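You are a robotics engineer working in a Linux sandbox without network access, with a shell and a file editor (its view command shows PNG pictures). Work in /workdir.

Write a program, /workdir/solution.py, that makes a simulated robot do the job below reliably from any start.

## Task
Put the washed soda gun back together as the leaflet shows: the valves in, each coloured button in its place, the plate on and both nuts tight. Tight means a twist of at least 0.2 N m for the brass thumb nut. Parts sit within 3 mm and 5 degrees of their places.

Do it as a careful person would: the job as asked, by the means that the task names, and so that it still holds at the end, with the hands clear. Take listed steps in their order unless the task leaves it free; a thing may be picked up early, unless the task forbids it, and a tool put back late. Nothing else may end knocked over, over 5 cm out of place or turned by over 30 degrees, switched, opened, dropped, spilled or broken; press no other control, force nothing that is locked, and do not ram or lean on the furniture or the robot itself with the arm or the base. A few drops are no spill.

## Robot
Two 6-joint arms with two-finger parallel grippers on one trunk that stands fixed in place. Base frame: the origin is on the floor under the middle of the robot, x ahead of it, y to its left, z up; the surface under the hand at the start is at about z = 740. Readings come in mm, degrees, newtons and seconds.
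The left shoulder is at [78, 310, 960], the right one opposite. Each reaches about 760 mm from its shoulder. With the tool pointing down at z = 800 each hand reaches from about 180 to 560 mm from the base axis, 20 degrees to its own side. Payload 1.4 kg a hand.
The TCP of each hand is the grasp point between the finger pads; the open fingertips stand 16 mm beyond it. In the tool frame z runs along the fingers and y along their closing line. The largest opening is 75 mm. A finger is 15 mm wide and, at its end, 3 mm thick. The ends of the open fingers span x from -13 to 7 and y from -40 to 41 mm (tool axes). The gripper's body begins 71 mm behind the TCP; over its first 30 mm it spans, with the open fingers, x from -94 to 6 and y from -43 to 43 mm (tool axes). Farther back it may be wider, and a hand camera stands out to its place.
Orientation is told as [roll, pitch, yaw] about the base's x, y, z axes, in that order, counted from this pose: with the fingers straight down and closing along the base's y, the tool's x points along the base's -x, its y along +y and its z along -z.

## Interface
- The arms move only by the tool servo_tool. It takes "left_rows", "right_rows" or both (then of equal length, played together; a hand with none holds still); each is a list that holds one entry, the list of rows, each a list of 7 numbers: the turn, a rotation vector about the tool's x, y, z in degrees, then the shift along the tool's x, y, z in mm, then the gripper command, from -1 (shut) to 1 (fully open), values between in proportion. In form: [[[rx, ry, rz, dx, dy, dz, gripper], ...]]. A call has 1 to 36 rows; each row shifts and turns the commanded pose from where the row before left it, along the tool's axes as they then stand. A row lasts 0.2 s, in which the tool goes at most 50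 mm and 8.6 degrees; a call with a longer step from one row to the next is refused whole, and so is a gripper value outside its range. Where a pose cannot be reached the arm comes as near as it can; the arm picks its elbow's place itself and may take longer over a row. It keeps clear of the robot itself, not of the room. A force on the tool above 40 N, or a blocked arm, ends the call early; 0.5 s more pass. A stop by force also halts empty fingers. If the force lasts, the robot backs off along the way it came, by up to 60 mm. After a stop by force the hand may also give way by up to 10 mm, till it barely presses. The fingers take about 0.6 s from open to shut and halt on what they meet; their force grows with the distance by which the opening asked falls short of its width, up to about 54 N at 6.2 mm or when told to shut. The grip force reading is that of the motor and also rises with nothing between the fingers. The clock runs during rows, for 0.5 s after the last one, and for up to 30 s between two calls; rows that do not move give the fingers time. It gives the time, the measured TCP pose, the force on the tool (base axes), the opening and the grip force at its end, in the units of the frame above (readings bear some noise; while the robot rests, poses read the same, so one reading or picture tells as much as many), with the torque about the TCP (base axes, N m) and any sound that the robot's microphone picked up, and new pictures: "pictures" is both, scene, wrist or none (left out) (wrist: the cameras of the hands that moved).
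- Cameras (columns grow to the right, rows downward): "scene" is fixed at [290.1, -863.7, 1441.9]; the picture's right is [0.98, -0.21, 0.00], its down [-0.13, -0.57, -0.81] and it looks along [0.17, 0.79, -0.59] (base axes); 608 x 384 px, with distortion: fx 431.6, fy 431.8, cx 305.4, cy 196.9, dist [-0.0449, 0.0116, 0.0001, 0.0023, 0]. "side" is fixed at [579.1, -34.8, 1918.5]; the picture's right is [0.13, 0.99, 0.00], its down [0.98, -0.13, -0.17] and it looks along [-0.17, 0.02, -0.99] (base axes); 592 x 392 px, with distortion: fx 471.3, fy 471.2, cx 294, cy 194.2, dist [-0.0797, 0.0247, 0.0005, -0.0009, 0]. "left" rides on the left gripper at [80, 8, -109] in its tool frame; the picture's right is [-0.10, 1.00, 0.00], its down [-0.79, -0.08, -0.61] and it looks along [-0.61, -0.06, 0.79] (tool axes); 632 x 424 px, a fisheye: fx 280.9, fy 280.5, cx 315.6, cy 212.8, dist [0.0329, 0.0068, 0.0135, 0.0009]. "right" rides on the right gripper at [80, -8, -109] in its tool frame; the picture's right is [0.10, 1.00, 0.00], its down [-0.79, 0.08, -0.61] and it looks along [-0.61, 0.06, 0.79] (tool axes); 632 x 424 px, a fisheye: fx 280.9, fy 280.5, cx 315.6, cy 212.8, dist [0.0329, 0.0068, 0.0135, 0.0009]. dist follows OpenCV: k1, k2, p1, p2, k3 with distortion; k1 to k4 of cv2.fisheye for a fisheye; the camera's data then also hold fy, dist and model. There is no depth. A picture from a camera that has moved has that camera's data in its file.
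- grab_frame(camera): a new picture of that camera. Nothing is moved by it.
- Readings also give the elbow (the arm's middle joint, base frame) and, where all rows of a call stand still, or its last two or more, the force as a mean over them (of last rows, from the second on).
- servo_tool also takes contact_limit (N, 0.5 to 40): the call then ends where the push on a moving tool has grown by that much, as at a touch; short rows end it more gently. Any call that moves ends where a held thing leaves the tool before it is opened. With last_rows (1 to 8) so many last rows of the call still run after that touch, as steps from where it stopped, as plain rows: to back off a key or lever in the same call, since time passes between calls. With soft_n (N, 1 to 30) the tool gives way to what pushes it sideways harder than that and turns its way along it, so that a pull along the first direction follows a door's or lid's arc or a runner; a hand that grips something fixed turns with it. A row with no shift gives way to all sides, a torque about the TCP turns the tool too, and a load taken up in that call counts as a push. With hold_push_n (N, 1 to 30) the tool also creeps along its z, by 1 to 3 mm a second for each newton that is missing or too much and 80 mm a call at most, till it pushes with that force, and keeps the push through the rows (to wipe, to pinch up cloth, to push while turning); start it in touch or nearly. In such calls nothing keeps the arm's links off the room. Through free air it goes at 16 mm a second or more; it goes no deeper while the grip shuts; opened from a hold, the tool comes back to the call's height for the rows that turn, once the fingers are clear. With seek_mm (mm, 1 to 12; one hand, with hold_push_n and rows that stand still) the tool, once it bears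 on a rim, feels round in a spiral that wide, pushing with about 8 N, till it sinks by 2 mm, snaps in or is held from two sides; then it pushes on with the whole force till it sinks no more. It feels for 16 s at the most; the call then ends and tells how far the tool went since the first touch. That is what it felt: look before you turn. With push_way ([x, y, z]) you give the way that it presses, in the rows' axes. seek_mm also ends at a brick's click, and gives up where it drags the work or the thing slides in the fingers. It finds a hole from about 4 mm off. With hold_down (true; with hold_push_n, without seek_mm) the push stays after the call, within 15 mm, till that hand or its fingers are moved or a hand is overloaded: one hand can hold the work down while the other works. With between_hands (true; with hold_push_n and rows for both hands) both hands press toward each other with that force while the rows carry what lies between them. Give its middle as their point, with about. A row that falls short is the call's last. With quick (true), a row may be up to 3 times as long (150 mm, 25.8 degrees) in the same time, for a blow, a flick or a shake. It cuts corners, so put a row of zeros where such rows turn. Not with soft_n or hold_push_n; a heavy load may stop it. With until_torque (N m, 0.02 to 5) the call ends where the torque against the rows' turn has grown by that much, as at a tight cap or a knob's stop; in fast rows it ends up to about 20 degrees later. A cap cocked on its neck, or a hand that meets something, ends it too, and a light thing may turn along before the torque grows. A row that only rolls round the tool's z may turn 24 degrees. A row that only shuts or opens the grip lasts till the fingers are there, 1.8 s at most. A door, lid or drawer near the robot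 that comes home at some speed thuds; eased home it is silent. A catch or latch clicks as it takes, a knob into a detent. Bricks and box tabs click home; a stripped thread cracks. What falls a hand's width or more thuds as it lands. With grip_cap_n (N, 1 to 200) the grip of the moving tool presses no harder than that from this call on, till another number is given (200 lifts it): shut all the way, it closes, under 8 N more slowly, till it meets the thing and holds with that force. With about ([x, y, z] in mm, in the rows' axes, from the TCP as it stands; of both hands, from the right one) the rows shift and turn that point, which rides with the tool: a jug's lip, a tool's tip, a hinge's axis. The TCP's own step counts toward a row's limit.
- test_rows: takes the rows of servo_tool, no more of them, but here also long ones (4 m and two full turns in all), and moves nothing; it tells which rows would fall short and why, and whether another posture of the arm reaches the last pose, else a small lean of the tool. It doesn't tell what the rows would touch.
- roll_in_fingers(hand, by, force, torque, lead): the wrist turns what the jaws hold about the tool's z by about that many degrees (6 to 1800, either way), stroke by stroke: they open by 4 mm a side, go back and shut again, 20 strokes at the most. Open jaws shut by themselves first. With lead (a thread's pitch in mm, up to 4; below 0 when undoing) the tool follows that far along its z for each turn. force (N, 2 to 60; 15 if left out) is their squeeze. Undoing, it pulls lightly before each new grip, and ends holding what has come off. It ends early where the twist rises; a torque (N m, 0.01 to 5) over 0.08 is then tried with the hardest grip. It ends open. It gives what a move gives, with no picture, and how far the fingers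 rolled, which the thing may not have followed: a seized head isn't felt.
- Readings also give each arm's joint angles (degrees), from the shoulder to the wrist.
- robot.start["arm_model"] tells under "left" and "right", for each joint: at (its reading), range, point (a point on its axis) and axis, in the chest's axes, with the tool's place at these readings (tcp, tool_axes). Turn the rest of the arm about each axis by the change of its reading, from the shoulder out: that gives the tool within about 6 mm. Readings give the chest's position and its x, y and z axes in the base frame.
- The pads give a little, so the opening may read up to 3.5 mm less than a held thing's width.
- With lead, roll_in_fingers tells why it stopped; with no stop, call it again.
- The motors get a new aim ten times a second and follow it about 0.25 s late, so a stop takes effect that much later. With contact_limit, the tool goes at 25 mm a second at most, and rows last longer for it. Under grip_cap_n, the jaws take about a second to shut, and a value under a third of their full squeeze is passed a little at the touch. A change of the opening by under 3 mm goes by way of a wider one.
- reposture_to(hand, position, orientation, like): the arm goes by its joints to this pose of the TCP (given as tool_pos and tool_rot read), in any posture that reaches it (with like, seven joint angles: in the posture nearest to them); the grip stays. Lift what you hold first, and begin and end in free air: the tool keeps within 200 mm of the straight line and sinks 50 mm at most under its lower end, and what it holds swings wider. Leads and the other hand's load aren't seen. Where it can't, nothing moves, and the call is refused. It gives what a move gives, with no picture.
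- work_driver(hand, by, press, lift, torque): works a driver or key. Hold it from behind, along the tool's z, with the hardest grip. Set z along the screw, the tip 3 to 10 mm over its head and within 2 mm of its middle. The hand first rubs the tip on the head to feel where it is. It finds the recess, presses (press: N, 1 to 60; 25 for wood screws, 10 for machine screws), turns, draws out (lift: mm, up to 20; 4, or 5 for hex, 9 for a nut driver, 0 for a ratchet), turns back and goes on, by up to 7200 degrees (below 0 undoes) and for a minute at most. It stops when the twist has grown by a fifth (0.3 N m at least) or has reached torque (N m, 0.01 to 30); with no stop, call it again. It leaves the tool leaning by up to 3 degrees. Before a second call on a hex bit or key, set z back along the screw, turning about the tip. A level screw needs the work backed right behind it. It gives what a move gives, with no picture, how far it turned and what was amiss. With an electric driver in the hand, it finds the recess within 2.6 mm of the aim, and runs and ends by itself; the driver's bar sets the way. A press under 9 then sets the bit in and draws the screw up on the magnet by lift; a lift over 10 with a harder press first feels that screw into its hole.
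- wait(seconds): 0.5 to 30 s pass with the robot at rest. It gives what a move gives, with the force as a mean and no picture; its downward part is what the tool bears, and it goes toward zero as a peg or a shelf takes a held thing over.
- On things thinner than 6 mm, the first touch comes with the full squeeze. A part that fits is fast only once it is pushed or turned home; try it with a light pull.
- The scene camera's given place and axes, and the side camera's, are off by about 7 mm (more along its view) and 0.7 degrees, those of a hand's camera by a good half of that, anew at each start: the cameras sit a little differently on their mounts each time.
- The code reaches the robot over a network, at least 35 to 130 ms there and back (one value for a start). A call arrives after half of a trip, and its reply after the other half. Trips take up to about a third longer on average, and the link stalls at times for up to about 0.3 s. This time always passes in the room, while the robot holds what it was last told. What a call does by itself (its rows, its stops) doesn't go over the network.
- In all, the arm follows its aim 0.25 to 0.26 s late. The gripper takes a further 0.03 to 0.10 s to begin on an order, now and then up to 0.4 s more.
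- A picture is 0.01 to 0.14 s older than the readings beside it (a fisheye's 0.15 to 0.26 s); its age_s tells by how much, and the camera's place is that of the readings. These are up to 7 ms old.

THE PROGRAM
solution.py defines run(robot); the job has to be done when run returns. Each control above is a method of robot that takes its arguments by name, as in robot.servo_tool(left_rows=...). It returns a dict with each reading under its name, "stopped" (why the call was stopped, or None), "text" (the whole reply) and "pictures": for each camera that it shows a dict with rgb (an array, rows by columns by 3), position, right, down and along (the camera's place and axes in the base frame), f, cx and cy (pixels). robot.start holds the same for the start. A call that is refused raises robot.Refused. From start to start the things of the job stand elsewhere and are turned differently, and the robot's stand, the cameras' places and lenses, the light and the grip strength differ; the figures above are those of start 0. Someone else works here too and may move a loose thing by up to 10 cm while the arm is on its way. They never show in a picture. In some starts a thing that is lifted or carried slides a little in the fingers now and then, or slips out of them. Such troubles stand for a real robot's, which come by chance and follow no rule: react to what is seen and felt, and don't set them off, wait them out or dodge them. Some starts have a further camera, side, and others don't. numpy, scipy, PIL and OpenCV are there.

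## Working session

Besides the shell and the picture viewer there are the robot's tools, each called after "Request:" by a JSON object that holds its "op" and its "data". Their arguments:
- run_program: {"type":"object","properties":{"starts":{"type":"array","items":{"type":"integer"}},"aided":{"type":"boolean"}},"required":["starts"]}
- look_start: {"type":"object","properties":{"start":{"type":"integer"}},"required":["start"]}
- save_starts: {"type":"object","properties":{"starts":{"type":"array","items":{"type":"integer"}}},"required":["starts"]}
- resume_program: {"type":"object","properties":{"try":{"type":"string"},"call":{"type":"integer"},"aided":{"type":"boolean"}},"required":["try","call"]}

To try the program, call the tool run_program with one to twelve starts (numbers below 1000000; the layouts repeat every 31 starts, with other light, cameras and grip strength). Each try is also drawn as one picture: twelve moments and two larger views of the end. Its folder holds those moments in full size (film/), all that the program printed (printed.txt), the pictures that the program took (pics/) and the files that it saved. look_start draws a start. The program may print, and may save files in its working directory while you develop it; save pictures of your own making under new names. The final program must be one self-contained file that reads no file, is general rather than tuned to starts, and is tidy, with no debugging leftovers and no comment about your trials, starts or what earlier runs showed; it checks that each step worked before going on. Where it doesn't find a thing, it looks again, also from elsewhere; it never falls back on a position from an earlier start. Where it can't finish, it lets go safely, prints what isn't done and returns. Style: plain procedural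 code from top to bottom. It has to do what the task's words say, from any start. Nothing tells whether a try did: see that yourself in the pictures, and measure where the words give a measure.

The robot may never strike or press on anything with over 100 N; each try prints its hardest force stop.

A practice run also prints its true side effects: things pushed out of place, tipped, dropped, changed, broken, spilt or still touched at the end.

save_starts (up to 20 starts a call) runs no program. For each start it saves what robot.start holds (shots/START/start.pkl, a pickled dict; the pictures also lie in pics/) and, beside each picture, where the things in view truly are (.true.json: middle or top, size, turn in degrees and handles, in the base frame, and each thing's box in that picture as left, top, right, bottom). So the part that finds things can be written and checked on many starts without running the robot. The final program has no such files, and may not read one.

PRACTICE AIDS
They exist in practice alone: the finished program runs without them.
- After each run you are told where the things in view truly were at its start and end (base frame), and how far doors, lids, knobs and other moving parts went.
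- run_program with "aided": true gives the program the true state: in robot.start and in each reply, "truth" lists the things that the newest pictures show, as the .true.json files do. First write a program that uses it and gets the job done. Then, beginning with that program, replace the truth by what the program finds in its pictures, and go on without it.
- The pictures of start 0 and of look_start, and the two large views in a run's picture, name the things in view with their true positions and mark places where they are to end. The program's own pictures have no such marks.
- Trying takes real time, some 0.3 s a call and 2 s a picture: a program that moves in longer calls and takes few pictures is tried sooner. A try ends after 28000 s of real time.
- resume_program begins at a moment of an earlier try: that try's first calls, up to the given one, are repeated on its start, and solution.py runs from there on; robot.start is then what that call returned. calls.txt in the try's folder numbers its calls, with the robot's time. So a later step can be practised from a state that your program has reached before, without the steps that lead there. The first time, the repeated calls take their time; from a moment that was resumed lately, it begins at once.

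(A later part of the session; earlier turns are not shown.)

```bash
cd /workdir; cat src/a_geometry.py src/b_vision.py
```

```text
"""Puts the soda gun together: valves, coloured buttons, plate and two thumb nuts.

Lengths are in mm, angles in degrees, forces in N. A thing is a dict with its kind, its
place p and its axes R in the base frame; the z axis of a small part runs from foot to top.
"""
from types import SimpleNamespace

import cv2
import numpy as np
from scipy.fft import fft2, ifft2
from scipy.ndimage import grey_dilation
from scipy.optimize import linear_sum_assignment
from scipy.spatial.transform import Rotation

X, Y, Z = np.eye(3)
TABLE, BOARD, GUN_TOP = 740.0, 750.0, 838.0

# The arms: first joint, link lengths, the TCP as seen from the wrist, stiffness in N m per degree.
SHOULDER = {'left': np.array([60.0, 300.0, 960.0]), 'right': np.array([60.0, -300.0, 960.0])}
HANDS = list(SHOULDER)
UPPER_ARM, FOREARM, WRIST, FOREARM_BEND = 264.0, 252.3, 73.9, 13.77
WRIST_TO_TCP = np.array([44.4, 0.0, 166.2])
FINGERS_DOWN = np.diag([-1.0, 1.0, -1.0])
STIFFNESS = np.array([1.4, 1.4, 1.4, 0.175, 0.175, 0.175])
# How far the gears of each joint give under the weight of upper arm, forearm and hand when these are level.
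SAG = np.array([(0, 0.48, 0, 0, 0, 0), (0, 0.31, 0.26, 0, 0, 0), (0, 0.12, 0.1, 0.5, 0, 0)])

# A finger, in slices along the tool's z: z, x of its back edge, y of its inner and outer side. Its front is flat.
FINGER_FRONT = 6.6
FINGER = np.array([(-71, -94, 4, 24), (-50, -72, 3, 24), (-32, -51.5, 2.2, 16.3), (-20, -38.4, 1.6, 11.25),
                   (-12, -31.8, 1.2, 7.9), (-7, -27.7, 0.95, 6.7), (5, -17.2, 0.4, 4.7), (16.5, -3.5, -0.2, 2.7)])

# The gun as the leaflet shows it, x toward the hose. Ports and colours are in the leaflet's order.
PORTS = np.array([(x, y, 0.0) for y in (14, -14) for x in (-28, 0, 28)])
COLOURS = ['blue', 'brown', 'yellow', 'green', 'red', 'orange']
STUDS = np.array([(-58.0, 0, 0), (58.0, 0, 0)])
GUN_SIDE = [(-98, 12), (-95, 17), (-71, 31), (72, 31), (101, 15.5), (127, 15)]
RACK_HOLES = np.array([(x, y, 18.0) for y in (35, 85) for x in (-275, -230, -185)])

# Things as upright prisms with round corners: x, y, bottom, top, half length, half width, corner radius.
SOLIDS = {kind: np.array(rows, float) for kind, rows in {
    'valve': [(0, 0, -13.5, 3.5, 4, 4, 4), (0, 0, 3.5, 13.5, 6, 6, 6)],
    'button': [(0, 0, -8.5, -7, 10.5, 10.5, 10.5), (0, 0, -7, 8, 8.45, 8.45, 8.45)],
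    'nut': [(0, 0, -11, -0.7, 6.1, 6.1, 6.1), (0, 0, -0.7, 11, 12.6, 12.6, 12.6)],
    'plate': [(0, 0, -2.5, 2.5, 69, 29, 9)],
    'board': [(0, 0, -10, 0, 330, 150, 14), (-230, 60, 0, 18, 62, 42, 6), (-150, -70, 0, 9, 36, 22, 8)],
    'gun': [(0, 0, -27, 0, 98, 31, 30), (110, 0, -27, 0, 46, 15, 4), (25, 0, -87, -82, 123, 45, 1),
            (-50, 0, -82, -12, 8, 37, 1), (110, 0, -82, -8, 8, 22, 1), (-80, 0, -65, -27, 14, 14, 14),
            (-58, 0, 0, 23, 3, 3, 3), (58, 0, 0, 23, 3, 3, 3), (-58, 0, 0, 4, 6, 6, 6), (58, 0, 0, 4, 6, 6, 6)],
    'leaflet': [(0, 0, -40, 0, 210, 149, 1)],
    'wall': [(0, 0, -100, 900, 200, 900, 1)],
    'robot': [(0, 0, -900, -25, 152, 440, 5), (60, 300, -100, 130, 85, 85, 85), (60, -300, -100, 130, 85, 85, 85)],
}.items()}
RADIUS = {'valve': 15, 'button': 14, 'nut': 17, 'plate': 75, 'board': 365, 'gun': 180, 'leaflet': 260, 'wall': 1300, 'robot': 520}

# Rims that show on the small parts: radius, height, weight.
RIMS = {
    'valve': [(3.0, -13.3, .3), (4.25, -9.3, .8), (4.25, -8.1, .5), (4.25, -2.15, .8), (4.25, -1.15, .5),
              (5.9, 3.5, .7), (5.8, 13.3, 1)],
    'button': [(10.5, -8.4, 1), (10.5, -7, .7), (8.35, 7.8, 1), (6.7, -8.5, 1.3)],
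    'nut': [(6.2, -11, 1), (12.5, -0.5, .8), (12.4, 10.9, 1), (3.1, 11, 2), (3.1, -11, 2)],
}

job = SimpleNamespace()


class Trouble(Exception):
    """A step did not go as it should."""


# ---------------------------------------------------------------- geometry

def length(v):
    return np.sqrt((np.asarray(v) ** 2).sum(-1))


def unit(v):
    return v / (length(v)[..., None] + 1e-12)


def turn(v):
    """Rotation matrices of rotation vectors."""
    v = np.array(v, float)
    return Rotation.from_rotvec(v.reshape(-1, 3), degrees=True).as_matrix().reshape(v.shape[:-1] + (3, 3))


def turn_of(R):
    return Rotation.from_matrix(R).as_rotvec(degrees=True)


def about(axis, angle):
    return turn(np.multiply.outer(angle, axis))


def swing(a, b):
    """The shortest rotation that takes direction a to direction b."""
    normal = np.cross(a, b)
    return about(unit(normal + 1e-9 * Y), np.degrees(np.arctan2(length(normal), (a * b).sum(-1))))


def rotated(R, v):
    return (R @ np.asarray(v)[..., None])[..., 0]


def combinations(*ranges):
    return [values.ravel() for values in np.meshgrid(*ranges, indexing='ij')]


def bearing(v):
    return np.degrees(np.arctan2(v[..., 1], v[..., 0]))


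def angle_between(a, b):
    return np.degrees(np.arccos(np.clip((unit(a) * unit(b)).sum(-1), -1, 1)))


def attitude(heading, lean, side=0.0):
    """Tool axes with the fingers leaning from straight down toward the heading."""
    return about(Z, heading) @ about(X, side) @ about(Y, -np.asarray(lean)) @ FINGERS_DOWN


def tool_pose(hand, joints):
    base, shoulder, elbow, flex, side, roll = np.moveaxis(joints, -1, 0)
    R = about(Z, base) @ about(Y, shoulder + elbow + flex - 180) @ about(X, side) @ FINGERS_DOWN @ about(Z, roll)
    slopes = np.radians(np.stack([shoulder, shoulder + elbow - FOREARM_BEND, shoulder + elbow + flex], -1))
    out, up = 20 + np.sin(slopes) @ [UPPER_ARM, FOREARM, WRIST], np.cos(slopes) @ [UPPER_ARM, FOREARM, WRIST]
    wrist = np.stack([out * np.cos(np.radians(base)), out * np.sin(np.radians(base)), up], -1)
    return SHOULDER[hand] + wrist + R @ WRIST_TO_TCP, R


def joints_at(hand, p, R):
    """Joint angles for tool poses, and how far (mm or degrees) they are from the arm's limits."""
    wrist = p - R @ WRIST_TO_TCP - SHOULDER[hand]
    base = bearing(wrist)
    local = about(Z, -base) @ R
    side = np.degrees(np.arcsin(np.clip(local[..., 1, 2], -1, 1)))
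    pitch = np.arctan2(local[..., 0, 2], -local[..., 2, 2])
    roll = np.degrees(np.arctan2(local[..., 1, 0], local[..., 1, 1]))
    out = length(wrist[..., :2]) - 20 - WRIST * np.sin(pitch)
    up = wrist[..., 2] + WRIST * np.cos(pitch)
    span = np.hypot(out, up)
    bend = np.arccos(np.clip((span ** 2 - UPPER_ARM ** 2 - FOREARM ** 2) / (2 * UPPER_ARM * FOREARM), -1, 1))
    shoulder = np.degrees(np.arctan2(out, up) - np.arctan2(FOREARM * np.sin(bend), UPPER_ARM + FOREARM * np.cos(bend)))
    elbow = np.degrees(bend) + FOREARM_BEND
    flex = 180 - np.degrees(pitch) - shoulder - elbow
    room = np.min([UPPER_ARM + FOREARM - span, 118 - shoulder, shoulder + 88, 175 - elbow,
                   88 - abs(flex), 88 - abs(side), 118 - abs(roll)], axis=0)
    return np.stack([base, shoulder, elbow, flex, side, roll], -1), room


def read_joints(reply, hand):
    roll, pitch, yaw = reply[hand + '_tool_rot']
    R = about(Z, yaw) @ about(Y, pitch) @ about(X, roll) @ FINGERS_DOWN
    return joints_at(hand, np.array(reply[hand + '_tool_pos']), R)[0]


def joint_errors(hand, joints):
    """By how much the joints truly stand beyond what the motors read."""
    return job.offsets[hand] + np.sin(np.radians(np.cumsum(joints[..., 1:4], -1) - [0, FOREARM_BEND, 0])) @ SAG


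def new_thing(kind, p, R):
    return dict(kind=kind, p=np.array(p, float), R=R, riders=[])


def place_on(thing, local):
    return thing['p'] + np.asarray(local) @ thing['R'].T


def shift_thing(thing, shift, rotation):
    """Moves a thing, and all that is seated on it, and turns it about its own place."""
    centre = thing['p']
    for one in [thing] + thing['riders']:
        one['p'], one['R'] = centre + shift + rotation @ (one['p'] - centre), rotation @ one['R']


def outside(solids, local):
    """Signed distances of points, given from the middle of each prism, to these prisms."""
    flat = np.abs(local[..., :2]) - solids[:, 4:6] + solids[:, 6:]
    across = length(np.maximum(flat, 0)) + np.minimum(flat.max(-1), 0) - solids[:, 6]
    along = np.abs(local[..., 2]) - (solids[:, 3] - solids[:, 2]) / 2
    return np.hypot(np.maximum(across, 0), np.maximum(along, 0)) + np.minimum(np.maximum(across, along), 0)


def from_solids(thing, points):
    solids = SOLIDS[thing['kind']]
    middles = np.c_[solids[:, :2], solids[:, 2:4].mean(1)]
    return solids, ((points - thing['p']) @ thing['R'])[..., None, :] - middles


def distance_to(thing, points):
    return outside(*from_solids(thing, points)).min(-1)


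def hidden_by(thing, points, eye):
    """Tells for each point whether the thing stands between it and the eye."""
    solids, start = from_solids(thing, points)
    way = ((eye - points) @ thing['R'])[:, None] + 1e-9
    half = np.c_[solids[:, 4:6], (solids[:, 3] - solids[:, 2]) / 2] - 0.3
    middle, span = -start / way, half / np.abs(way)
    enter, leave = np.maximum((middle - span).max(-1), 0), np.minimum((middle + span).min(-1), 1)
    point, solid = crossed = np.nonzero(enter < leave)
    within = enter[crossed] + (leave - enter)[crossed] * np.array([[0.1], [0.5], [0.9]])
    hidden = np.zeros(len(points), bool)
    hidden[point[outside(solids[solid], start[crossed] + within[..., None] * way[point, 0]).min(0) < -0.3]] = True
    return hidden


def ground_at(points):
    """Height of the table, or of the highest known face, under these points."""
    ground = np.full(points.shape[:-1], TABLE)
    for thing in (job.board, job.plate, job.gun):
        solids, local = from_solids(thing, points)
        top = points[..., 2:] - local[..., 2] + (solids[:, 3] - solids[:, 2]) / 2
        under = (outside(solids, local * [1, 1, 0]) < 0) & (top < points[..., 2:])
        ground = np.maximum(ground, (top * under).max(-1))
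    return ground


def resting_height(kind, axis):
    """How high the middle of a small part with this axis is over its lowest point."""
    solids = SOLIDS[kind]
    return (solids[:, 4:5] * length(axis[:2]) - solids[:, 2:4] * axis[2]).max()


# ---------------------------------------------------------------- pictures

def new_view(hand, reply):
    picture = reply['pictures'][hand]
    view = dict(hand=hand, joints=read_joints(reply, hand), play=np.zeros(6), width=reply[hand + '_width'],
                rgb=picture['rgb'], focal=np.array([picture['f'], picture['fy']]),
                centre=np.array([picture['cx'], picture['cy']]), lens=np.array(picture['dist']))
    usual = np.median(picture['rgb'][:300:4, 80:-80:4], axis=(0, 1)) + 10
    view['level'], view['balance'] = usual.mean(), (usual.mean() / usual).astype(np.float32)
    aim(view)
    view['area'] = open_area(view, 7)
    return view


def aim(view):
    """Sets a view's hand and camera by the calibration as it stands."""
    hand = view['hand']
    view['p'], view['R'] = tool_pose(hand, view['joints'] + joint_errors(hand, view['joints']) + view['play'])
    view['eye'], view['axes'] = place_on(view, job.mount[hand]['p']), view['R'] @ job.mount[hand]['R']


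def lens_bend(view, angle):
    k, square = view['lens'], angle * angle
    return 1 + square * (k[0] + square * (k[1] + square * (k[2] + square * k[3])))


def project(view, points):
    local = (points - view['eye']) @ view['axes']
    off = np.hypot(local[..., 0], local[..., 1]) + 1e-9
    angle = np.arctan2(off, local[..., 2])
    return local[..., :2] * (angle * lens_bend(view, angle) / off)[..., None] * view['focal'] + view['centre']


def sample(image, pixels):
    flat = np.zeros((-(-pixels[..., 0].size // 1000) * 1000 + 1000, 2), np.float32)
    flat[:pixels[..., 0].size] = pixels.reshape(-1, 2)
    found = cv2.remap(image, flat.reshape(-1, 1000, 2), None, cv2.INTER_LINEAR)
    return found.reshape(len(flat), -1)[:pixels[..., 0].size].reshape(pixels.shape[:-1] + image.shape[2:])


def smoothed(view, blur=0.6):
    return cv2.GaussianBlur(view['rgb'] * view['balance'], (0, 0), blur)


def finger_corners(width, side):
    z, back, inner, outer = FINGER.T
    return np.vstack([np.c_[x, side * (width / 2 + y), z] for x in (FINGER_FRONT + 0 * z, back) for y in (inner, outer)])


def open_area(view, margin=3):
    """Mask of the pixels that show neither the hand nor the rim of the lens."""
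    mask = np.zeros(view['rgb'].shape[:2], np.uint8)
    cv2.circle(mask, tuple(int(c) for c in view['centre']), int(1.1 * view['focal'][0]), 1, -1)
    palm = np.array([(x, y, z) for x in (-94, 8) for y in (-40, 0, 40) for z in (-66, -95)], float)
    for corners in (palm, finger_corners(view['width'], 1), finger_corners(view['width'], -1)):
        for part in (corners[corners[:, 2] >= -20], corners[corners[:, 2] <= -20]):
            if len(part):
                cv2.fillConvexPoly(mask, cv2.convexHull(project(view, place_on(view, part)).round().astype(np.int32)), 0)
    return cv2.erode(mask, np.ones((2 * margin + 1,) * 2, np.uint8), borderValue=0)


def in_sight(view, area, points, things):
    seen = np.ones(len(points), bool) if area is None else sample(area, project(view, points)) > 0
    sight = unit(points - view['eye'])
    for thing in things:
        middle = thing['p'] - view['eye']
        near = seen & (middle @ middle - np.maximum(sight @ middle, 0) ** 2 < RADIUS[thing['kind']] ** 2)
        if near.any():
            seen[near] = ~hidden_by(thing, points[near], view['eye'])
    return seen


# ---------------------------------------------------------------- the edges that things show
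# An edge point is a row: place, direction, weight, shade. Seen from outside, the picture is
# brighter to the left of the direction for shade 1 and darker for -1; 0 leaves it open.

def polyline(corners, step, weight=1.0, shade=0):
    rows = []
    for a, b in zip(corners, corners[1:]):
        a, b = np.array(a, float), np.array(b, float)
        count = max(1, round(length(b - a) / step))
        rows += [np.r_[a + (b - a) * (k + 0.5) / count, unit(b - a), weight, shade] for k in range(count)]
    return np.array(rows)


def rim(middle, radius, step, weight=1.0, shade=0):
    count = max(8, int(2 * np.pi * radius / step))
    angle, zero = np.arange(count) * 2 * np.pi / count, np.zeros(count)
    cos, sin = np.cos(angle), np.sin(angle)
    return np.c_[middle + radius * np.c_[cos, sin, zero], -sin, cos, zero, zero + weight, zero + shade]


def top_outline(solid, step, weight=1.0, shade=0):
    x, y, _, z, half_x, half_y, radius = solid
    corners = [(x + sx * (half_x - radius) + radius * np.cos(a), y + sy * (half_y - radius) + radius * np.sin(a), z)
               for k, (sx, sy) in enumerate([(1, 1), (-1, 1), (-1, -1), (1, -1)]) for a in (k + np.arange(3) / 2) * np.pi / 2]
    return polyline(corners + corners[:1], step, weight, shade)


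def flanks(solid, eye, step, weight):
    """The two sides of a round prism as they are seen from the eye."""
    x, y, bottom, top, radius = solid[:5]
    side = unit(np.array([y - eye[1], eye[0] - x, 0])) * radius
    steep = max(0.2, length(unit(eye - [x, y, top])[:2]))
    heights = np.arange(bottom + 0.7, top - 0.5, step / steep)
    return np.vstack([np.c_[[x, y, 0] + s * side + np.outer(heights, Z), np.tile(np.r_[Z, weight, 0], (len(heights), 1))]
                      for s in (-1, 1)])


def fixed_edges():
    side = [(x, -y, 0) for x, y in GUN_SIDE] + [(x, y, 0) for x, y in GUN_SIDE[::-1]]
    edges = {kind: [rim(z * Z, r, 1.3, weight) for r, z, weight in rims] for kind, rims in RIMS.items()}
    edges['plate'] = ([rim(p + 2.5 * Z, 9.15, 3) for p in PORTS] + [rim(p + 2.5 * Z, 3.5, 2) for p in STUDS]
                      + [top_outline(SOLIDS['plate'][0], 4, 0.5)])
    edges['board'] = ([top_outline(SOLIDS['board'][0], 8, 0.7, 1), top_outline(SOLIDS['board'][1], 8, 0.3, 1)]
                      + [rim(p, 4.5, 3, 1, -1) for p in RACK_HOLES])
    edges['gun'] = ([rim(p, 4.3, 2, 1, -1) for p in PORTS] + [rim(p, 6.25, 2.5, 1, 1) for p in PORTS]
                    + [polyline(side + side[:1], 5, 0.3, -1)])
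    ends = np.vstack([polyline(side + side[:1], 2, 1, -1), top_outline(SOLIDS['gun'][2], 3)])
    edges['gun ends'] = [ends[np.abs(ends[:, 0]) > 90]]
    edges['leaflet'] = [top_outline(SOLIDS['leaflet'][0], 10)]
    return {kind: np.vstack(rows) for kind, rows in edges.items()}


EDGES = fixed_edges()


def edges_of(thing, view):
    """Edge points of a thing and of what is seated on it, in the base frame."""
    kind, eye = thing['kind'], (view['eye'] - thing['p']) @ thing['R']
    if kind == 'fingers':
        rows = []
        for side in (1, -1):
            front, outer, back, _ = finger_corners(view['width'], side).reshape(4, -1, 3)
            rows.append(polyline([*outer[3:], front[-1]], 1.5, 1, -side))
            if view['width'] > 30:
                rows.append(polyline([front[-1], *back[:2:-1]], 1.5, 0.5, -side))
        rows = np.vstack(rows)
        rows[:, :3] -= job.mount[view['hand']]['p']
    else:
        round_ones = SOLIDS[kind] if kind in RIMS else SOLIDS[kind][6:8] if kind == 'gun' else []
        rows = np.vstack([EDGES[kind]] + [flanks(solid, eye, 1.3, 1.3) for solid in round_ones if solid[3] - solid[2] > 3])
    rows = np.c_[place_on(thing, rows[:, :3]), rows[:, 3:6] @ thing['R'].T, rows[:, 6:]]
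    return np.vstack([rows] + [edges_of(rider, view) for rider in thing['riders']])


def in_picture(view, rows):
    """Pixels of edge points, and their normals, which point to the left of the edge."""
    pixels = project(view, rows[..., :3])
    along = unit(project(view, rows[..., :3] + 0.05 * rows[..., 3:6]) - pixels)
    return pixels, np.stack([along[..., 1], -along[..., 0]], -1)


def tint_of(kind, coarse):
    """The mix of colours in which a thing's shaded edges stand out; from afar the board is told by its blue alone."""
    return np.array([0.58] * 3 if kind != 'board' else [-1, 0, 1] if coarse else [-0.6, 0.2, 0.8], np.float32)


def nearest_edges(image, pixels, normals, shade, tint, reach):
    """How far along its normal each point is from an edge of the picture, and how clear that edge is."""
    steps = np.arange(-np.ceil(reach) - 2, np.ceil(reach) + 3)
    along = normals[:, ::-1] * [1, -1]
    strip = sample(image, pixels[:, None] + steps[:, None] * normals[:, None] + np.multiply.outer([-1, 0, 1], along)[:, :, None])
    slope = (strip[:, :, 2:] - strip[:, :, :-2]).mean(0) / 2
    askew = length(strip[2, :, 1:-1] - strip[0, :, 1:-1]) / 2
    strength = np.where(shade[:, None] == 0, length(slope), np.maximum(shade[:, None] * (slope @ tint), 0))
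    clear = (strength ** 2 / (strength ** 2 + 2 * askew ** 2 + 20))[:, 1:-1]
    before, here, after = strength[:, :-2], strength[:, 1:-1], strength[:, 2:]
    offset = steps[2:-2] + np.clip(0.5 * (before - after) / np.minimum(before - 2 * here + after, -1e-6), -0.5, 0.5)
    merit = (here >= before) * (here >= after) * clear * here ** 0.3 * np.exp(-0.7 * (offset / reach) ** 2)
    best = np.arange(len(pixels)), merit.argmax(1)
    return offset[best], clear[best] * (merit[best] > 0)


def camera_motion(view):
    """How the camera shifts and turns for one degree of each joint."""
    columns = []
    for step in np.eye(6) * 0.01:
        moved = dict(view, play=view['play'] + step)
        aim(moved)
        columns.append(np.r_[moved['eye'] - view['eye'], turn_of(moved['axes'] @ view['axes'].T)] / 0.01)
    return np.array(columns).T


def adjust(views, things, doubts, reaches, others=(), calibrate=False, axes=np.eye(3)):
    """Moves things till their edges lie on those of the pictures; returns for each the share that does.

    doubts tells how far each thing may be off, as three shifts along and three turns about the axes.
    With calibrate, the arms' joint offsets and each view's joint play are found along with them.
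    """
    doubt, moved = list(np.broadcast_to(doubts, (len(things), 6))), [np.zeros(6)] * len(things)
    hands = sorted({view['hand'] for view in views})
    if calibrate:
        doubt += [[0.5, 1, 1, 2, 1.5, 2]] * len(hands) + [[0.12, 0.15, 0.15, 0.2, 0.2, 0.2]] * len(views)
        moved += [job.offsets[hand] for hand in hands] + [view['play'] for view in views]
    stiff, moved = np.ravel(doubt) ** -2.0, np.ravel(moved)
    blockers = [one for thing in [*things, *others] for one in [thing] + thing['riders'] if one['kind'] in SOLIDS]
    sights = []
    for i, view in enumerate(views):
        area = open_area(view, 2) if blockers else np.ones(view['rgb'].shape[:2], np.uint8)
        for k, thing in enumerate(things):
            rows = edges_of(thing, view)
            rows = rows[in_sight(view, area, rows[:, :3], blockers)]
            rows[:, 6] *= np.minimum(1, 170 / length(rows[:, :3] - view['eye']))
            if len(rows):
                sights.append((i, k, (rows[:, :3] - thing['p']) @ thing['R'], rows[:, 3:6] @ thing['R'], rows[:, 6:]))
    motions = [camera_motion(view) for view in views] if calibrate else None
    for reach in reaches:
        normal_matrix, pull = np.diag(stiff), -stiff * moved
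        matched, offered, shown = np.zeros(len(things)), np.zeros(len(things)), None
        for i, k, local, way, rest in sights:
            view, thing = views[i], things[k]
            if shown != i:
                shown, image = i, smoothed(view, max(0.6, reach / 10))
            points = place_on(thing, local)
            pixels, normals = in_picture(view, np.c_[points, way @ thing['R'].T])
            miss, clear = nearest_edges(image, pixels, normals, rest[:, 1], tint_of(thing['kind'], reach > 8), reach)
            slope = ((project(view, points + 0.01 * np.eye(3)[:, None]) - pixels) * normals).sum(-1).T / 0.01
            jacobian, blocks = np.c_[slope @ axes, np.radians(np.cross(points - thing['p'], slope)) @ axes], [k]
            if calibrate:
                by_joint = -np.c_[slope, np.radians(np.cross(points - view['eye'], slope))] @ motions[i]
                jacobian = np.c_[jacobian, by_joint, by_joint]
                blocks += [len(things) + hands.index(view['hand']), len(things) + len(hands) + i]
            weight = rest[:, 0] * clear / (1 + (miss / (0.4 * reach)) ** 2) / max(1.2, 0.8 * reach) ** 2
            index = np.ravel(6 * np.array(blocks)[:, None] + np.arange(6))
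            normal_matrix[np.ix_(index, index)] += jacobian.T @ (jacobian * weight[:, None])
            pull[index] += jacobian.T @ (weight * miss)
            matched[k] += rest[:, 0] @ (clear * np.exp(-0.5 * miss ** 2))
            offered[k] += rest[:, 0].sum()
        step = np.linalg.solve(normal_matrix, pull)
        moved = moved + step
        for thing, change in zip(things, step.reshape(-1, 6)):
            shift_thing(thing, axes @ change[:3], turn(axes @ change[3:]))
        if calibrate:
            found = moved.reshape(-1, 6)[len(things):]
            job.offsets.update(zip(hands, found))
            for view, play in zip(views, found[len(hands):]):
                view['play'] = play
                aim(view)
    return matched / (offered + 3)


def find_mount(hand, views):
    """Corrects the camera's place on the hand by where its pictures show the fingers."""
    mount = job.mount[hand]
    fingers = new_thing('fingers', mount['p'], np.eye(3))
    adjust([dict(view, eye=mount['p'], axes=mount['R']) for view in views], [fingers],
           [4, 4, 4, 0.3, 0.3, 0.3], (20, 14, 9, 6, 4, 3, 2, 1.5, 1.5))
    job.mount[hand] = dict(p=mount['p'] + (mount['p'] - fingers['p']) @ fingers['R'], R=fingers['R'].T @ mount['R'])
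    for view in views:
        aim(view)


def locate(kind, views, height, cell):
    """Searches the whole table for a flat thing whose top is at this height; it may come out end for end."""
    xs, ys = [start + cell * np.arange(cv2.getOptimalDFTSize(int(span / cell))) for start, span in ((80, 760), (-560, 1120))]
    grid = np.stack([*np.meshgrid(xs, ys), np.full((len(ys), len(xs)), height)], -1)
    rows = EDGES[kind]
    power = 1 if rows[:, 7].any() else 2
    field, count = 0, 0.3
    for view in views:
        pixels = project(view, grid)
        weight = cv2.erode(sample(open_area(view), pixels), np.ones((5, 5), np.uint8))
        weight = weight * np.minimum(1, 300 / length(grid - view['eye'])) ** 2
        plan = cv2.GaussianBlur(sample(smoothed(view, cell / 3) @ tint_of(kind, True), pixels), (0, 0), 0.8)
        slope = cv2.Sobel(plan, -1, 1, 0) + 1j * cv2.Sobel(plan, -1, 0, 1)
        field, count = field + weight * (slope / np.sqrt(np.abs(slope) ** 2 + 40 ** 2)) ** power, count + weight
    spectrum = fft2((field / count).astype(np.complex64))
    best = -np.inf, None
    for yaw in np.arange(-180, 0, 1.2 * cell if kind != 'board' else 2):
        R = about(Z, yaw)
        column, row = np.rint(rows[:, :3] @ R.T / cell)[:, :2].astype(int).T
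        left = 1j * (rows[:, 3:6] @ R.T @ [1, 1j, 0])
        pattern = np.zeros(spectrum.shape, np.complex64)
        np.add.at(pattern, (row, column), (left * rows[:, 7] if power == 1 else left ** 2) * rows[:, 6])
        scores = ifft2(spectrum * fft2(pattern).conj()).real
        if scores.max() > best[0]:
            best = scores.max(), new_thing(kind, grid.reshape(-1, 3)[scores.argmax()] - SOLIDS[kind][0, 3] * Z, R)
    return best[1]


def find_board(hand, views):
    """Finds the board together with the arm's joint offsets, trying several guesses of the wrist's."""
    best = 0, None
    for flex, side in ((0, 0), (4, 0), (-4, 0), (0, 4), (0, -4), (7, 0), (-7, 0)):
        job.offsets[hand] = np.array([0.0, 0, 0, flex, side, 0])
        for view in views:
            view['play'] = np.zeros(6)
            aim(view)
        board = locate('board', views, BOARD, 8)
        adjust(views, [board], [30, 30, 0.1, 0.05, 0.05, 8], (30, 25, 20, 14, 10), calibrate=True)
        share = adjust(views, [board], [30, 30, 0.1, 0.05, 0.05, 8], (7, 5, 4, 3, 2), calibrate=True)[0]
        if share > best[0]:
            best = share, board, job.offsets[hand], [view['play'] for view in views]
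        if share > 0.55:
            break
    share, board, job.offsets[hand], plays = best
    for view, play in zip(views, plays):
        view['play'] = play
        aim(view)
    return board, share
```

```bash
cd /workdir; cat src/c_parts.py src/d_motion.py
```

```text
# ---------------------------------------------------------------- finding the small parts

NEEDED = {'valve': 6, 'button': 6, 'nut': 2}
LYING_TILT = {'valve': 84, 'button': 96, 'nut': 90}
# Heights on a valve that are bright, black, bright, black and bright: it wears two O-rings.
VALVE_BANDS = [-11.5, -8.7, -5.2, -1.6, 1.5]
SURE, FAINT = 0.5, 0.27


def find_leaflet(views):
    """Fits the leaflet, which stands behind the board's right half and leans back."""
    guesses = [new_thing('leaflet', place_on(job.board, [x, 270, 120]), job.board['R'] @ about(X, 61)) for x in (265, 310, 355, 400)]
    shares = [adjust(views, [one], [40, 40, 2, 2, 2, 8], (28, 20, 12, 7, 4, 2.5), [job.gun])[0] for one in guesses]
    return guesses[int(np.argmax(shares))]


def study(view):
    """Adds to a view the maps by which small parts are told: edge directions, corners, colour and dark lines."""
    rgb = smoothed(view)
    image = np.sqrt(rgb + 10) * 16
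    slope = cv2.Scharr(image, -1, 1, 0) / 32 + 1j * cv2.Scharr(image, -1, 0, 1) / 32
    direction, energy = (slope ** 2).sum(2), (np.abs(slope) ** 2).sum(2)
    maps = np.dstack([direction.real, direction.imag, energy]).astype(np.float32)
    wide = cv2.GaussianBlur(maps, (0, 0), 3.5)
    corner = np.log1p(np.maximum(0.47 * wide[..., 2] - length(wide[..., :2]) / 2, 0) / 6)
    vivid = np.clip((1 - (rgb.min(2) + 12) / (rgb.max(2) + 12) - 0.25) / 0.2, 0, 1)
    grey = view['rgb'].mean(2, np.float32) + 25
    dark = np.clip(2.5 - 2.5 * grey / cv2.morphologyEx(grey, cv2.MORPH_CLOSE, np.ones((5, 5), np.uint8)), 0, 1)
    area = open_area(view)[..., None]
    direction = np.dstack([maps[..., :2] / (maps[..., 2:] + 30) * area, area])
    return dict(view, area=view['area'].copy(), direction=direction, corner=corner, vivid=vivid, dark=dark)


def blot_out(views, thing):
    """Takes a thing that is known out of studied views, so that it cannot pass for another."""
    for view in views:
        outline = cv2.convexHull(project(view, edges_of(thing, view)[:, :3]).clip(-999, 1999).round().astype(np.int32))
        for name, margin in (('direction', 2), ('area', 5)):
            cv2.fillConvexPoly(view[name], outline, 0)
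            cv2.polylines(view[name], [outline], True, 0, 2 * margin + 1)


def part_at(kind, spot, axis, ground):
    return new_thing(kind, [spot[0], spot[1], ground + resting_height(kind, axis)], swing(Z, axis))


def axes_at(tilt, step):
    return about(Z, np.arange(0, 360, step)) @ about(Y, tilt) @ Z


def tilt_of(part):
    return angle_between(part['R'][:, 2], Z)


def inner_points(part):
    """Points inside a part, wide enough apart to tell the colour of most of its picture."""
    return place_on(part, [(0.5 * solid[4] * x, 0.5 * solid[4] * y, z) for solid in SOLIDS[part['kind']]
                           for z in np.arange(solid[2] + 2.5, solid[3] - 2, 3.5) for x, y in ((1, 0), (0, 1), (-1, 0), (0, -1))])


def likeness(view, part, shifts, others):
    """How well a view shows the part at each of these shifts from its place, and what share of it is in sight.

    Edges of one direction alone count for little, for any straight line has those.
    """
    rows = edges_of(part, view)
    rows = rows[~hidden_by(part, rows[:, :3], view['eye'])]
    weights = rows[:, 6] / rows[:, 6].sum() * in_sight(view, None, rows[:, :3], others)
    pixels, normals = in_picture(view, rows)
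    moves = (project(view, part['p'] + shifts) - project(view, part['p']))[..., None, :]
    wanted = np.c_[normals[:, 0] ** 2 - normals[:, 1] ** 2, 2 * normals[:, 0] * normals[:, 1]]
    found = sample(view['direction'], pixels + moves)
    agreement, seen = (found[..., 0] * wanted[:, 0] + found[..., 1] * wanted[:, 1]) * weights, found[..., 2] @ weights
    score = agreement.sum(-1) - 0.6 * length(agreement @ (wanted - weights @ wanted / (weights.sum() + 1e-6)))
    vivid = sample(view['vivid'], project(view, inner_points(part)) + moves).mean(-1)
    if part['kind'] != 'valve':
        return score - 0.3 * seen * (1 - vivid), seen
    front = bearing((view['eye'] - part['p']) @ part['R'])
    arcs = place_on(part, 4.25 * about(Z, front + np.arange(-40, 41, 20)) @ X + np.multiply.outer(VALVE_BANDS, Z)[:, None])
    low, ring, between, upper, high = np.moveaxis(sample(view['dark'], project(view, arcs) + moves[..., None, :]).mean(-1), -1, 0)
    return score + seen * (0.25 * np.maximum(ring + upper - between - np.maximum(low, high), 0) - 0.3 * vivid), seen


def best_match(views, guesses, span, step, others=(), plane=(X, Y)):
    """The best of these guesses, shifted in the plane to where it scores highest; several views may differ a little."""
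    steps = np.arange(-span, span + 0.01, step)
    shifts, best = np.stack(np.meshgrid(steps, steps), -1) @ plane, None
    slack = np.arange(-round(3 / step), round(3 / step) + 1) * step
    for part in guesses:
        total, count = 0, 0.05
        for view in views:
            score, seen = likeness(view, part, shifts, others)
            if len(views) > 1:
                score = grey_dilation(score, structure=-0.008 * np.add.outer(slack ** 2, slack ** 2))
            near = min(1, 200 / length(part['p'] - view['eye'])) ** 3
            total, count = total + near * score, count + near * (0.75 * seen + 0.25)
        scores = total / count
        if not best or scores.max() > best['score']:
            best = dict(part, p=part['p'] + shifts.reshape(-1, 3)[scores.argmax()], score=scores.max())
    return best


def polish(views, part, others):
    """Fits a part that rests on something closely to the first view, and scores it anew in all."""
    part = best_match(views[:1], [part], 3, 0.75, others)
    loose = 0.2 if abs(tilt_of(part) - 90) > 85 else 4
    adjust(views[:1], [part], [2.5, 2.5, 0.4 + loose / 8, loose / 2, loose / 2, 10], (2.5, 2, 1.5), others)
    return dict(part, score=best_match(views, [part], 1.5 * len(views), 0.75, others)['score'])


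def could_rest(part):
    """Tells whether a part in this pose would stand or lie on something, or lean between two things."""
    points = place_on(part, EDGES[part['kind']][:, :3])
    gaps = np.array([points[:, 2].min() - TABLE] + [distance_to(thing, points).min() for thing in (job.board, job.plate, job.gun)])
    steady = np.abs(tilt_of(part) - np.array([0, 180, LYING_TILT[part['kind']], 64 * (part['kind'] == 'nut')])).min() < 12
    return gaps.min() > -4 and (gaps < 3).sum() >= (1 if steady else 2)


def identify(views, spot, toppled):
    """The small part that explains the pictures of this spot best, either on end or, if asked, toppled as well."""
    others = [thing for thing in (job.board, job.gun, job.plate) if distance_to(thing, spot + 3 * Z) < 90]
    grounds = np.unique(ground_at(spot + 16 * np.vstack([axes_at(90, 90), Z])).round())
    found = [best_match(views, [part_at(kind, spot, axis, ground)], 13.5, 1.5, others)
             for kind in NEEDED for axis in (Z, -Z)[:1 + (kind != 'valve')] for ground in grounds]
    if toppled:
        vivid = np.mean([sample(cv2.blur(view['vivid'], (7, 7)), project(view, spot[None] - 3 * Z)) for view in views])
        for kind in ['valve'] * bool(vivid < 0.6) + ['button', 'nut'] * bool(vivid > 0.15):
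            rings = [(axes_at(LYING_TILT[kind], 15), ground) for ground in grounds]
            rings += [(axes_at(tilt, 30), grounds[0]) for tilt in (35, 62, 120) if len(grounds) > 1 or kind == 'nut']
            found += [best_match(views, [part_at(kind, spot, axis, ground) for axis in axes], 12, 1.5, others) for axes, ground in rings]
    found = [polish(views, part, others) for part in sorted(found, key=lambda part: -part['score'])[:4] if part['score'] > FAINT / 2]
    for part in found:
        part['score'] -= 0.03 * (tilt_of(part) > 10) + 0.2 * (not could_rest(part)) + 0.05 * (distance_to(job.gun, part['p']) < 16)
    return max(found, key=lambda part: part['score'], default=None)


def sight_weights(view, points):
    """How well a view shows each of these points: 0 if hidden, 1 from close by."""
    seen = in_sight(view, view['area'], points, [job.gun, job.leaflet])
    return seen * np.minimum(1, 200 / length(points - view['eye'])) ** 2


def clearest(views, point):
    """Up to three views that show a point well, from sides as different as may be."""
    weights = np.array([sight_weights(view, point + [Z, -7 * Z]).mean() for view in views])
    sights, chosen = np.array([point - view['eye'] for view in views]), []
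    while len(chosen) < 3 and weights.max() > 0.15:
        chosen.append(weights.argmax())
        weights = weights * (1 - 0.6 * np.exp(-(angle_between(sights, sights[chosen[-1]]) / 25) ** 2))
        weights[chosen] = 0
    return [views[k] for k in chosen]


def table_grid(cell, ceiling=30):
    """Points 10 mm over the table and all on it that is under the ceiling, as far round the board as a part may get."""
    xs, ys = np.meshgrid(np.arange(-480, 480, cell), np.arange(-200, 330, cell))
    points = place_on(job.board, np.stack([xs, ys, 0 * xs + ceiling], -1))
    points[..., 2] = ground_at(points) + 10
    return points


def may_hold_part(points):
    """Rules out the gun, the plate, the leaflet, the rack and what is beyond the table's edge."""
    local = (points - job.board['p']) @ job.board['R']
    rack = (np.abs(local[..., :2] - SOLIDS['board'][1, :2]) < SOLIDS['board'][1, 4:6] - 2).all(-1)
    apart = np.min([distance_to(thing, points) for thing in (job.plate, job.gun, job.leaflet)], axis=0)
    return ~rack & (local[..., 1] > -197) & (apart > 5)


def likely_spots(views, centre, radius, ceiling=30):
    """Places round a centre where all studied views that see them show something small, the clearest first."""
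    grid = table_grid(3.0, ceiling)
    coarse, total, count = grid[::2, ::2], 0, 0.15
    for view in views:
        weight = cv2.resize(sight_weights(view, coarse.reshape(-1, 3)).reshape(coarse.shape[:2]), grid.shape[1::-1])
        total, count = total + weight * sample(view['corner'], project(view, grid)), count + weight
    vote = (total / count * may_hold_part(grid) * (length((grid - centre)[..., :2]) < radius)).astype(np.float32)
    peaks = (vote == cv2.dilate(vote, np.ones((5, 5), np.uint8))) & (vote > 1.3) & (grid[..., 2] > BOARD + ceiling - 50)
    return list(grid[peaks][np.argsort(-vote[peaks])][:40])


def colour_of(views, part):
    """A button's colour, as logarithms: red over green, green over blue, and brightness against the table."""
    found = []
    for view in views:
        rgb = sample(view['rgb'], project(view, inner_points(part))) * view['balance'] + 8
        rgb = np.log(np.median(rgb[np.argsort(rgb.min(1) / rgb.max(1))[:len(rgb) * 2 // 3]], axis=0))
        found.append([rgb[0] - rgb[1], rgb[1] - rgb[2], rgb.max() - np.log(view['level'])])
    return np.median(found, axis=0)


def lacking():
    known = [part['kind'] for part in job.loose + job.gun['riders']]
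    return [kind for kind, count in NEEDED.items() if known.count(kind) < count]


def gather(views, centre, radius, least, ceiling=30):
    """Adds to the loose parts those that these views show round a place; returns the spots that stay unexplained."""
    views, spots = [study(view) for view in views], []
    for thing in job.loose + job.gun['riders']:
        blot_out(views, thing)
    for toppled, enough in ((False, SURE), (True, least)):
        found, spots = [], likely_spots(views, centre, radius, ceiling) if lacking() else []
        for spot in spots:
            seen_from = clearest(views, spot)
            part = seen_from and all(distance_to(part, spot) > 5 for part in job.loose) and identify(seen_from, spot, toppled)
            part and trace('spot', toppled, spot.round(), len(seen_from), part['kind'], part['p'].round(), round(tilt_of(part)), part['score'])  #DEV
            if part and part['score'] > enough:
                found.append((dict(part, hue=colour_of(seen_from, part)), seen_from))
        for part, seen_from in sorted(found, key=lambda pair: -pair[0]['score']):
            if (part['kind'] in lacking() and all(length(part['p'] - one['p']) > 12 for one in job.loose + job.gun['riders'])
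                    and best_match(seen_from, [part], 3, 0.75, [job.board, job.gun])['score'] > enough - 0.03):
                trace('FOUND', part['kind'], part['p'], 'tilt', tilt_of(part), bearing(part['R'][:, 2]), part['score'], part['hue'])  #DEV
                job.loose.append(part)
                blot_out(views, part)
    return [spot for spot in spots if all(distance_to(part, spot) > 10 for part in job.loose)]


# ---------------------------------------------------------------- moving the arms

# Friction holds each joint this far behind its command; a small swing to one side first makes that repeatable.
PLAY = np.array([0.2, 0.6, 0.45, 0.35, 0.25, 0.3])
UNSTICK = np.array([0.9, -2.5, -1.2, 1.2, 1.5, 1.5])
PARKED = {'left': np.array([20.0, 5, 90, 82, 0, 0]), 'right': np.array([-25.0, 5, 90, 82, 0, 0])}
ROBOT = new_thing('robot', 900 * Z, np.eye(3))
RISE = 30.0


def hand_balls(hand, width):
    """The hand as balls in its tool frame: middle, radius and the margin that each should keep."""
    heights = np.array([16.5, 11, 5, -2, -10, -20, -32, -46, -60])
    back, inner, outer = [np.interp(heights, FINGER[:, 0], FINGER[:, k]) for k in (1, 2, 3)]
    balls = [(x, side * (width / 2 + y), z, 0, 1.5 + 0.3 * (16.5 - z))
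             for z, far, *ys in zip(heights, back, inner, outer) for side in (1, -1)
             for x in np.linspace(far, FINGER_FRONT, 3) for y in (ys if z > 0 else ys[1:])]
    balls += [(x, y, -86, 15, 22) for x in (-79, -43, -7) for y in (-32, 0, 32)]
    balls += [(-44, 0, z, 36, 22) for z in (-125, -166, -240)]
    return np.array(balls + [(40, 0, -112, 16, 22), (86, 8 if hand == 'left' else -8, -117, 24, 22)])


def obstacles(without=()):
    things = [ROBOT, job.wall, job.board, job.leaflet, job.gun, *job.gun['riders'], *job.loose]
    return [thing for thing in things if not any(thing is one for one in without)]


def crowding(balls, p, R, things, floor=TABLE):
    """How hemmed in the hand is at these poses: 0 in the open, 1 where it touches."""
    points = p[:, None] + balls[:, :3] @ R.swapaxes(1, 2)
    gaps = points[..., 2] - floor
    for thing in things:
        near = length(points - thing['p']) < RADIUS[thing['kind']] + balls[:, 3:].sum(1)
        wary = 4 * any(thing is part for part in job.loose)
        gaps[near] = np.minimum(gaps[near], distance_to(thing, points[near]) - wary)
    return np.maximum(1 - (gaps - balls[:, 3]) / balls[:, 4], 0).max(1)


def joints_of(hand):
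    joints = read_joints(job.reply, hand)
    return joints + joint_errors(hand, joints)


def commanded(hand):
    return job.command[hand] + joint_errors(hand, job.command[hand])


def joints_for(hand, p, R, force=None, at=(0, 0, 0)):
    """Joint angles for a pose; with a force, those at which the soft joints exert it there at a point of the tool."""
    joints = joints_at(hand, p, R)[0]
    if force is None:
        return joints
    nearby, axes = tool_pose(hand, joints + 0.1 * np.eye(6))
    levers = (nearby + axes @ at - p - R @ at) / np.radians(0.1) / 1000
    return joints + levers @ force / STIFFNESS


def rows_through(hand, corners):
    steps = [corners[0]]
    for a, b in zip(corners, corners[1:]):
        p, R = tool_pose(hand, np.linspace(a, b, 11))
        pace = max(length(np.diff(p, axis=0)).max() / 40, length(turn_of(R[:-1].swapaxes(1, 2) @ R[1:])).max() / 8)
        steps += list(np.linspace(a, b, int(10 * pace) + 2)[1:])
    p, R = tool_pose(hand, np.array(steps))
    back = R[:-1].swapaxes(1, 2)
    return np.c_[turn_of(back @ R[1:]), rotated(back, np.diff(p, axis=0)), np.full(len(back), job.width[hand] / 37.5 - 1)]


def follow(hand, path, width=None, picture=False, **limits):
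    """Takes the arm through these joint angles; returns a view from where it ends if asked to."""
    job.hand, job.width[hand] = hand, job.width[hand] if width is None else float(np.clip(width, 0, 75))
    path = np.vstack([*path, *path[-1:] * picture])
    corners = np.vstack([job.command[hand], path - joint_errors(hand, path - joint_errors(hand, path))])
    rows = rows_through(hand, corners).tolist()
    for first in range(0, len(rows), 36):
        pictures = 'wrist' if picture and first + 36 >= len(rows) else 'none'
        try:
            job.reply = job.robot.servo_tool(**{hand + '_rows': [rows[first:first + 36]]}, pictures=pictures, **limits)
            stopped = job.reply['stopped'] or next((key for key in job.reply if 'out of reach' in key), None)
        except job.robot.Refused as refusal:
            stopped = str(refusal)
        said(hand, path[-1], len(rows), stopped)  #DEV
        if stopped:
            job.command[hand], job.lag[hand] = read_joints(job.reply, hand), np.zeros(3)
            raise Trouble(stopped)
    job.command[hand] = corners[-1]
    return new_view(hand, job.reply) if picture else None


def pose_of(hand):
    return dict(zip('pR', tool_pose(hand, joints_of(hand))))


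def set_opening(hand, width):
    follow(hand, [commanded(hand)] * 2, width)


def route(hand, goal):
    """The way to these joint angles that keeps best clear of everything, the load included."""
    balls = hand_balls(hand, job.width[hand])
    if job.held:
        ends = SOLIDS[job.held['kind']][:, 4].max() * np.array([-X, 0 * X, X])
        balls = np.vstack([balls, np.c_[place_on(job.grip, ends), [[30 if job.held is job.plate else 15, 0]] * 3]])
    balls[:, 4] = 35
    things, start, best = obstacles(), commanded(hand), (np.inf, None)
    higher = [[end - [0, rise, 0, 0, 0, 0] for rise in (0, 8, 18)] + [np.r_[end[0], PARKED[hand][1:4], end[4:]]]
              for end in (start, goal)]

    def cost(a, b):
        steps = np.linspace(a, b, int(np.abs(b - a)[:3].max() / 1.5 + np.abs(b - a)[3:].max() / 6) + 2)
        p, R = tool_pose(hand, steps)
        return (0.02 + crowding(balls, p, R, things, BOARD + 25) ** 4)[1:].sum()

    for first in higher[0]:
        for second in higher[1]:
            total = cost(start, first) + cost(second, goal)
            total += cost(first, second) if total < best[0] else 0
            best = (total, [first, second, goal]) if total < best[0] else best
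    return best[1]


def park(hand):
    if np.abs(commanded(hand) - PARKED[hand]).max() > 8:
        follow(hand, route(hand, PARKED[hand]))


def travel(hand, p, R, width=None):
    """Brings the hand to a pose in free air, with the other one out of its way; returns the view from there."""
    park(HANDS[1 - HANDS.index(hand)])
    return follow(hand, route(hand, joints_for(hand, p, R)), width, picture=True)


def line(hand, a, b, R, step, force=None, at=(0, 0, 0)):
    return [joints_for(hand, p, R, force, at) for p in np.linspace(a, b, int(length(b - a) / step) + 2)[1:]]


def descent(hand, p, R, rise=RISE):
    """A way down to a pose on which each joint ends by moving the same way every time, and so lags alike."""
    p = p + job.lag[hand]
    path = np.array([joints_for(hand, p + rise * Z, R)] + line(hand, p + rise * Z, p, R, 7.6))
    path[:, 1] -= np.linspace(1, 0, len(path)) * max(0, path[0, 1] - path[-1, 1] + 2.5)
    return list(np.vstack([path[0], [path[0] + UNSTICK] * 2, path[0], path]) - np.sign(UNSTICK) * PLAY)


def learn_lag(hand, miss):
    job.lag[hand] = np.clip(job.lag[hand] + 0.35 * np.clip(miss, -4, 4), -6, 6)


def lower(hand, p, R, leeway=1.5, rise=RISE):
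    """Comes down to a pose in free air, anew till the arm is within the leeway of its height."""
    for _ in range(4):
        follow(hand, descent(hand, p, R, rise))
        miss = p - pose_of(hand)['p']
        trace('lower miss', miss, 'had', job.lag[hand])  #DEV
        learn_lag(hand, miss)
        if abs(miss[2]) < leeway and length(miss[:2]) < leeway + 1:
            break


def look(hand):
    """Eases the joints, so that none is about to slip, and takes a picture."""
    return follow(hand, [joints_of(hand)], picture=True)


def lift(hand, height, picture=True):
    """Goes straight up, or by the shoulder alone where the arm cannot; returns the view from there."""
    path = [joints_of(hand)]
    p, R = tool_pose(hand, path[0])
    for rise in np.linspace(0, height, int(height / 8) + 2)[1:]:
        joints, room = joints_at(hand, p + rise * Z, R)
        path.append(joints if room > 1 else path[-1] - [0, 1.2, 0, 0, 0, 0])
    return follow(hand, [joints + 1.5 * PLAY * np.clip(path[-1] - path[0], -1, 1) for joints in path[1:]], picture=picture)


def look_at(point, distance, earlier=()):
    """Takes a picture of a point from about this far, and from another side than the earlier ones."""
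    best = np.inf, None
    heading, lean, up, far = combinations(np.arange(-120, 121, 20), (-15, 5, 25, 45), (0, 18), distance * np.array([1, 1.25, 1.6]))
    R = attitude(heading, lean)
    sight = rotated(R, about(Y, up - 18) @ Z)
    eyes = point - far[:, None] * sight
    cost = 2 * far / distance + ((angle_between(sight, -Z) - 38) / 30) ** 2 + up / 90
    cost += 9 * np.any([hidden_by(thing, eyes, point + offset) for thing in (job.gun, job.leaflet)
                        for offset in (-6 * Z, 12 * X, -12 * X, 12 * Y, -12 * Y)], axis=0)
    for view in earlier:
        cost += 1.5 * np.exp(-(angle_between(sight, point - view['eye']) / 25) ** 2)
    for hand in HANDS:
        p = eyes - R @ job.mount[hand]['p']
        joints, room = joints_at(hand, p, R)
        total = np.where(room > 8, cost + np.abs(joints - commanded(hand)).max(1) / 150, np.inf)
        balls = hand_balls(hand, 8)
        balls[:, 4] = 30
        total[room > 8] += 30 * crowding(balls, p[room > 8], R[room > 8], obstacles(), BOARD + 15) ** 2
        best = (total.min(), (hand, p[total.argmin()], R[total.argmin()])) if total.min() < best[0] else best
    return travel(*best[1], 8) if best[0] < 22 else None
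```

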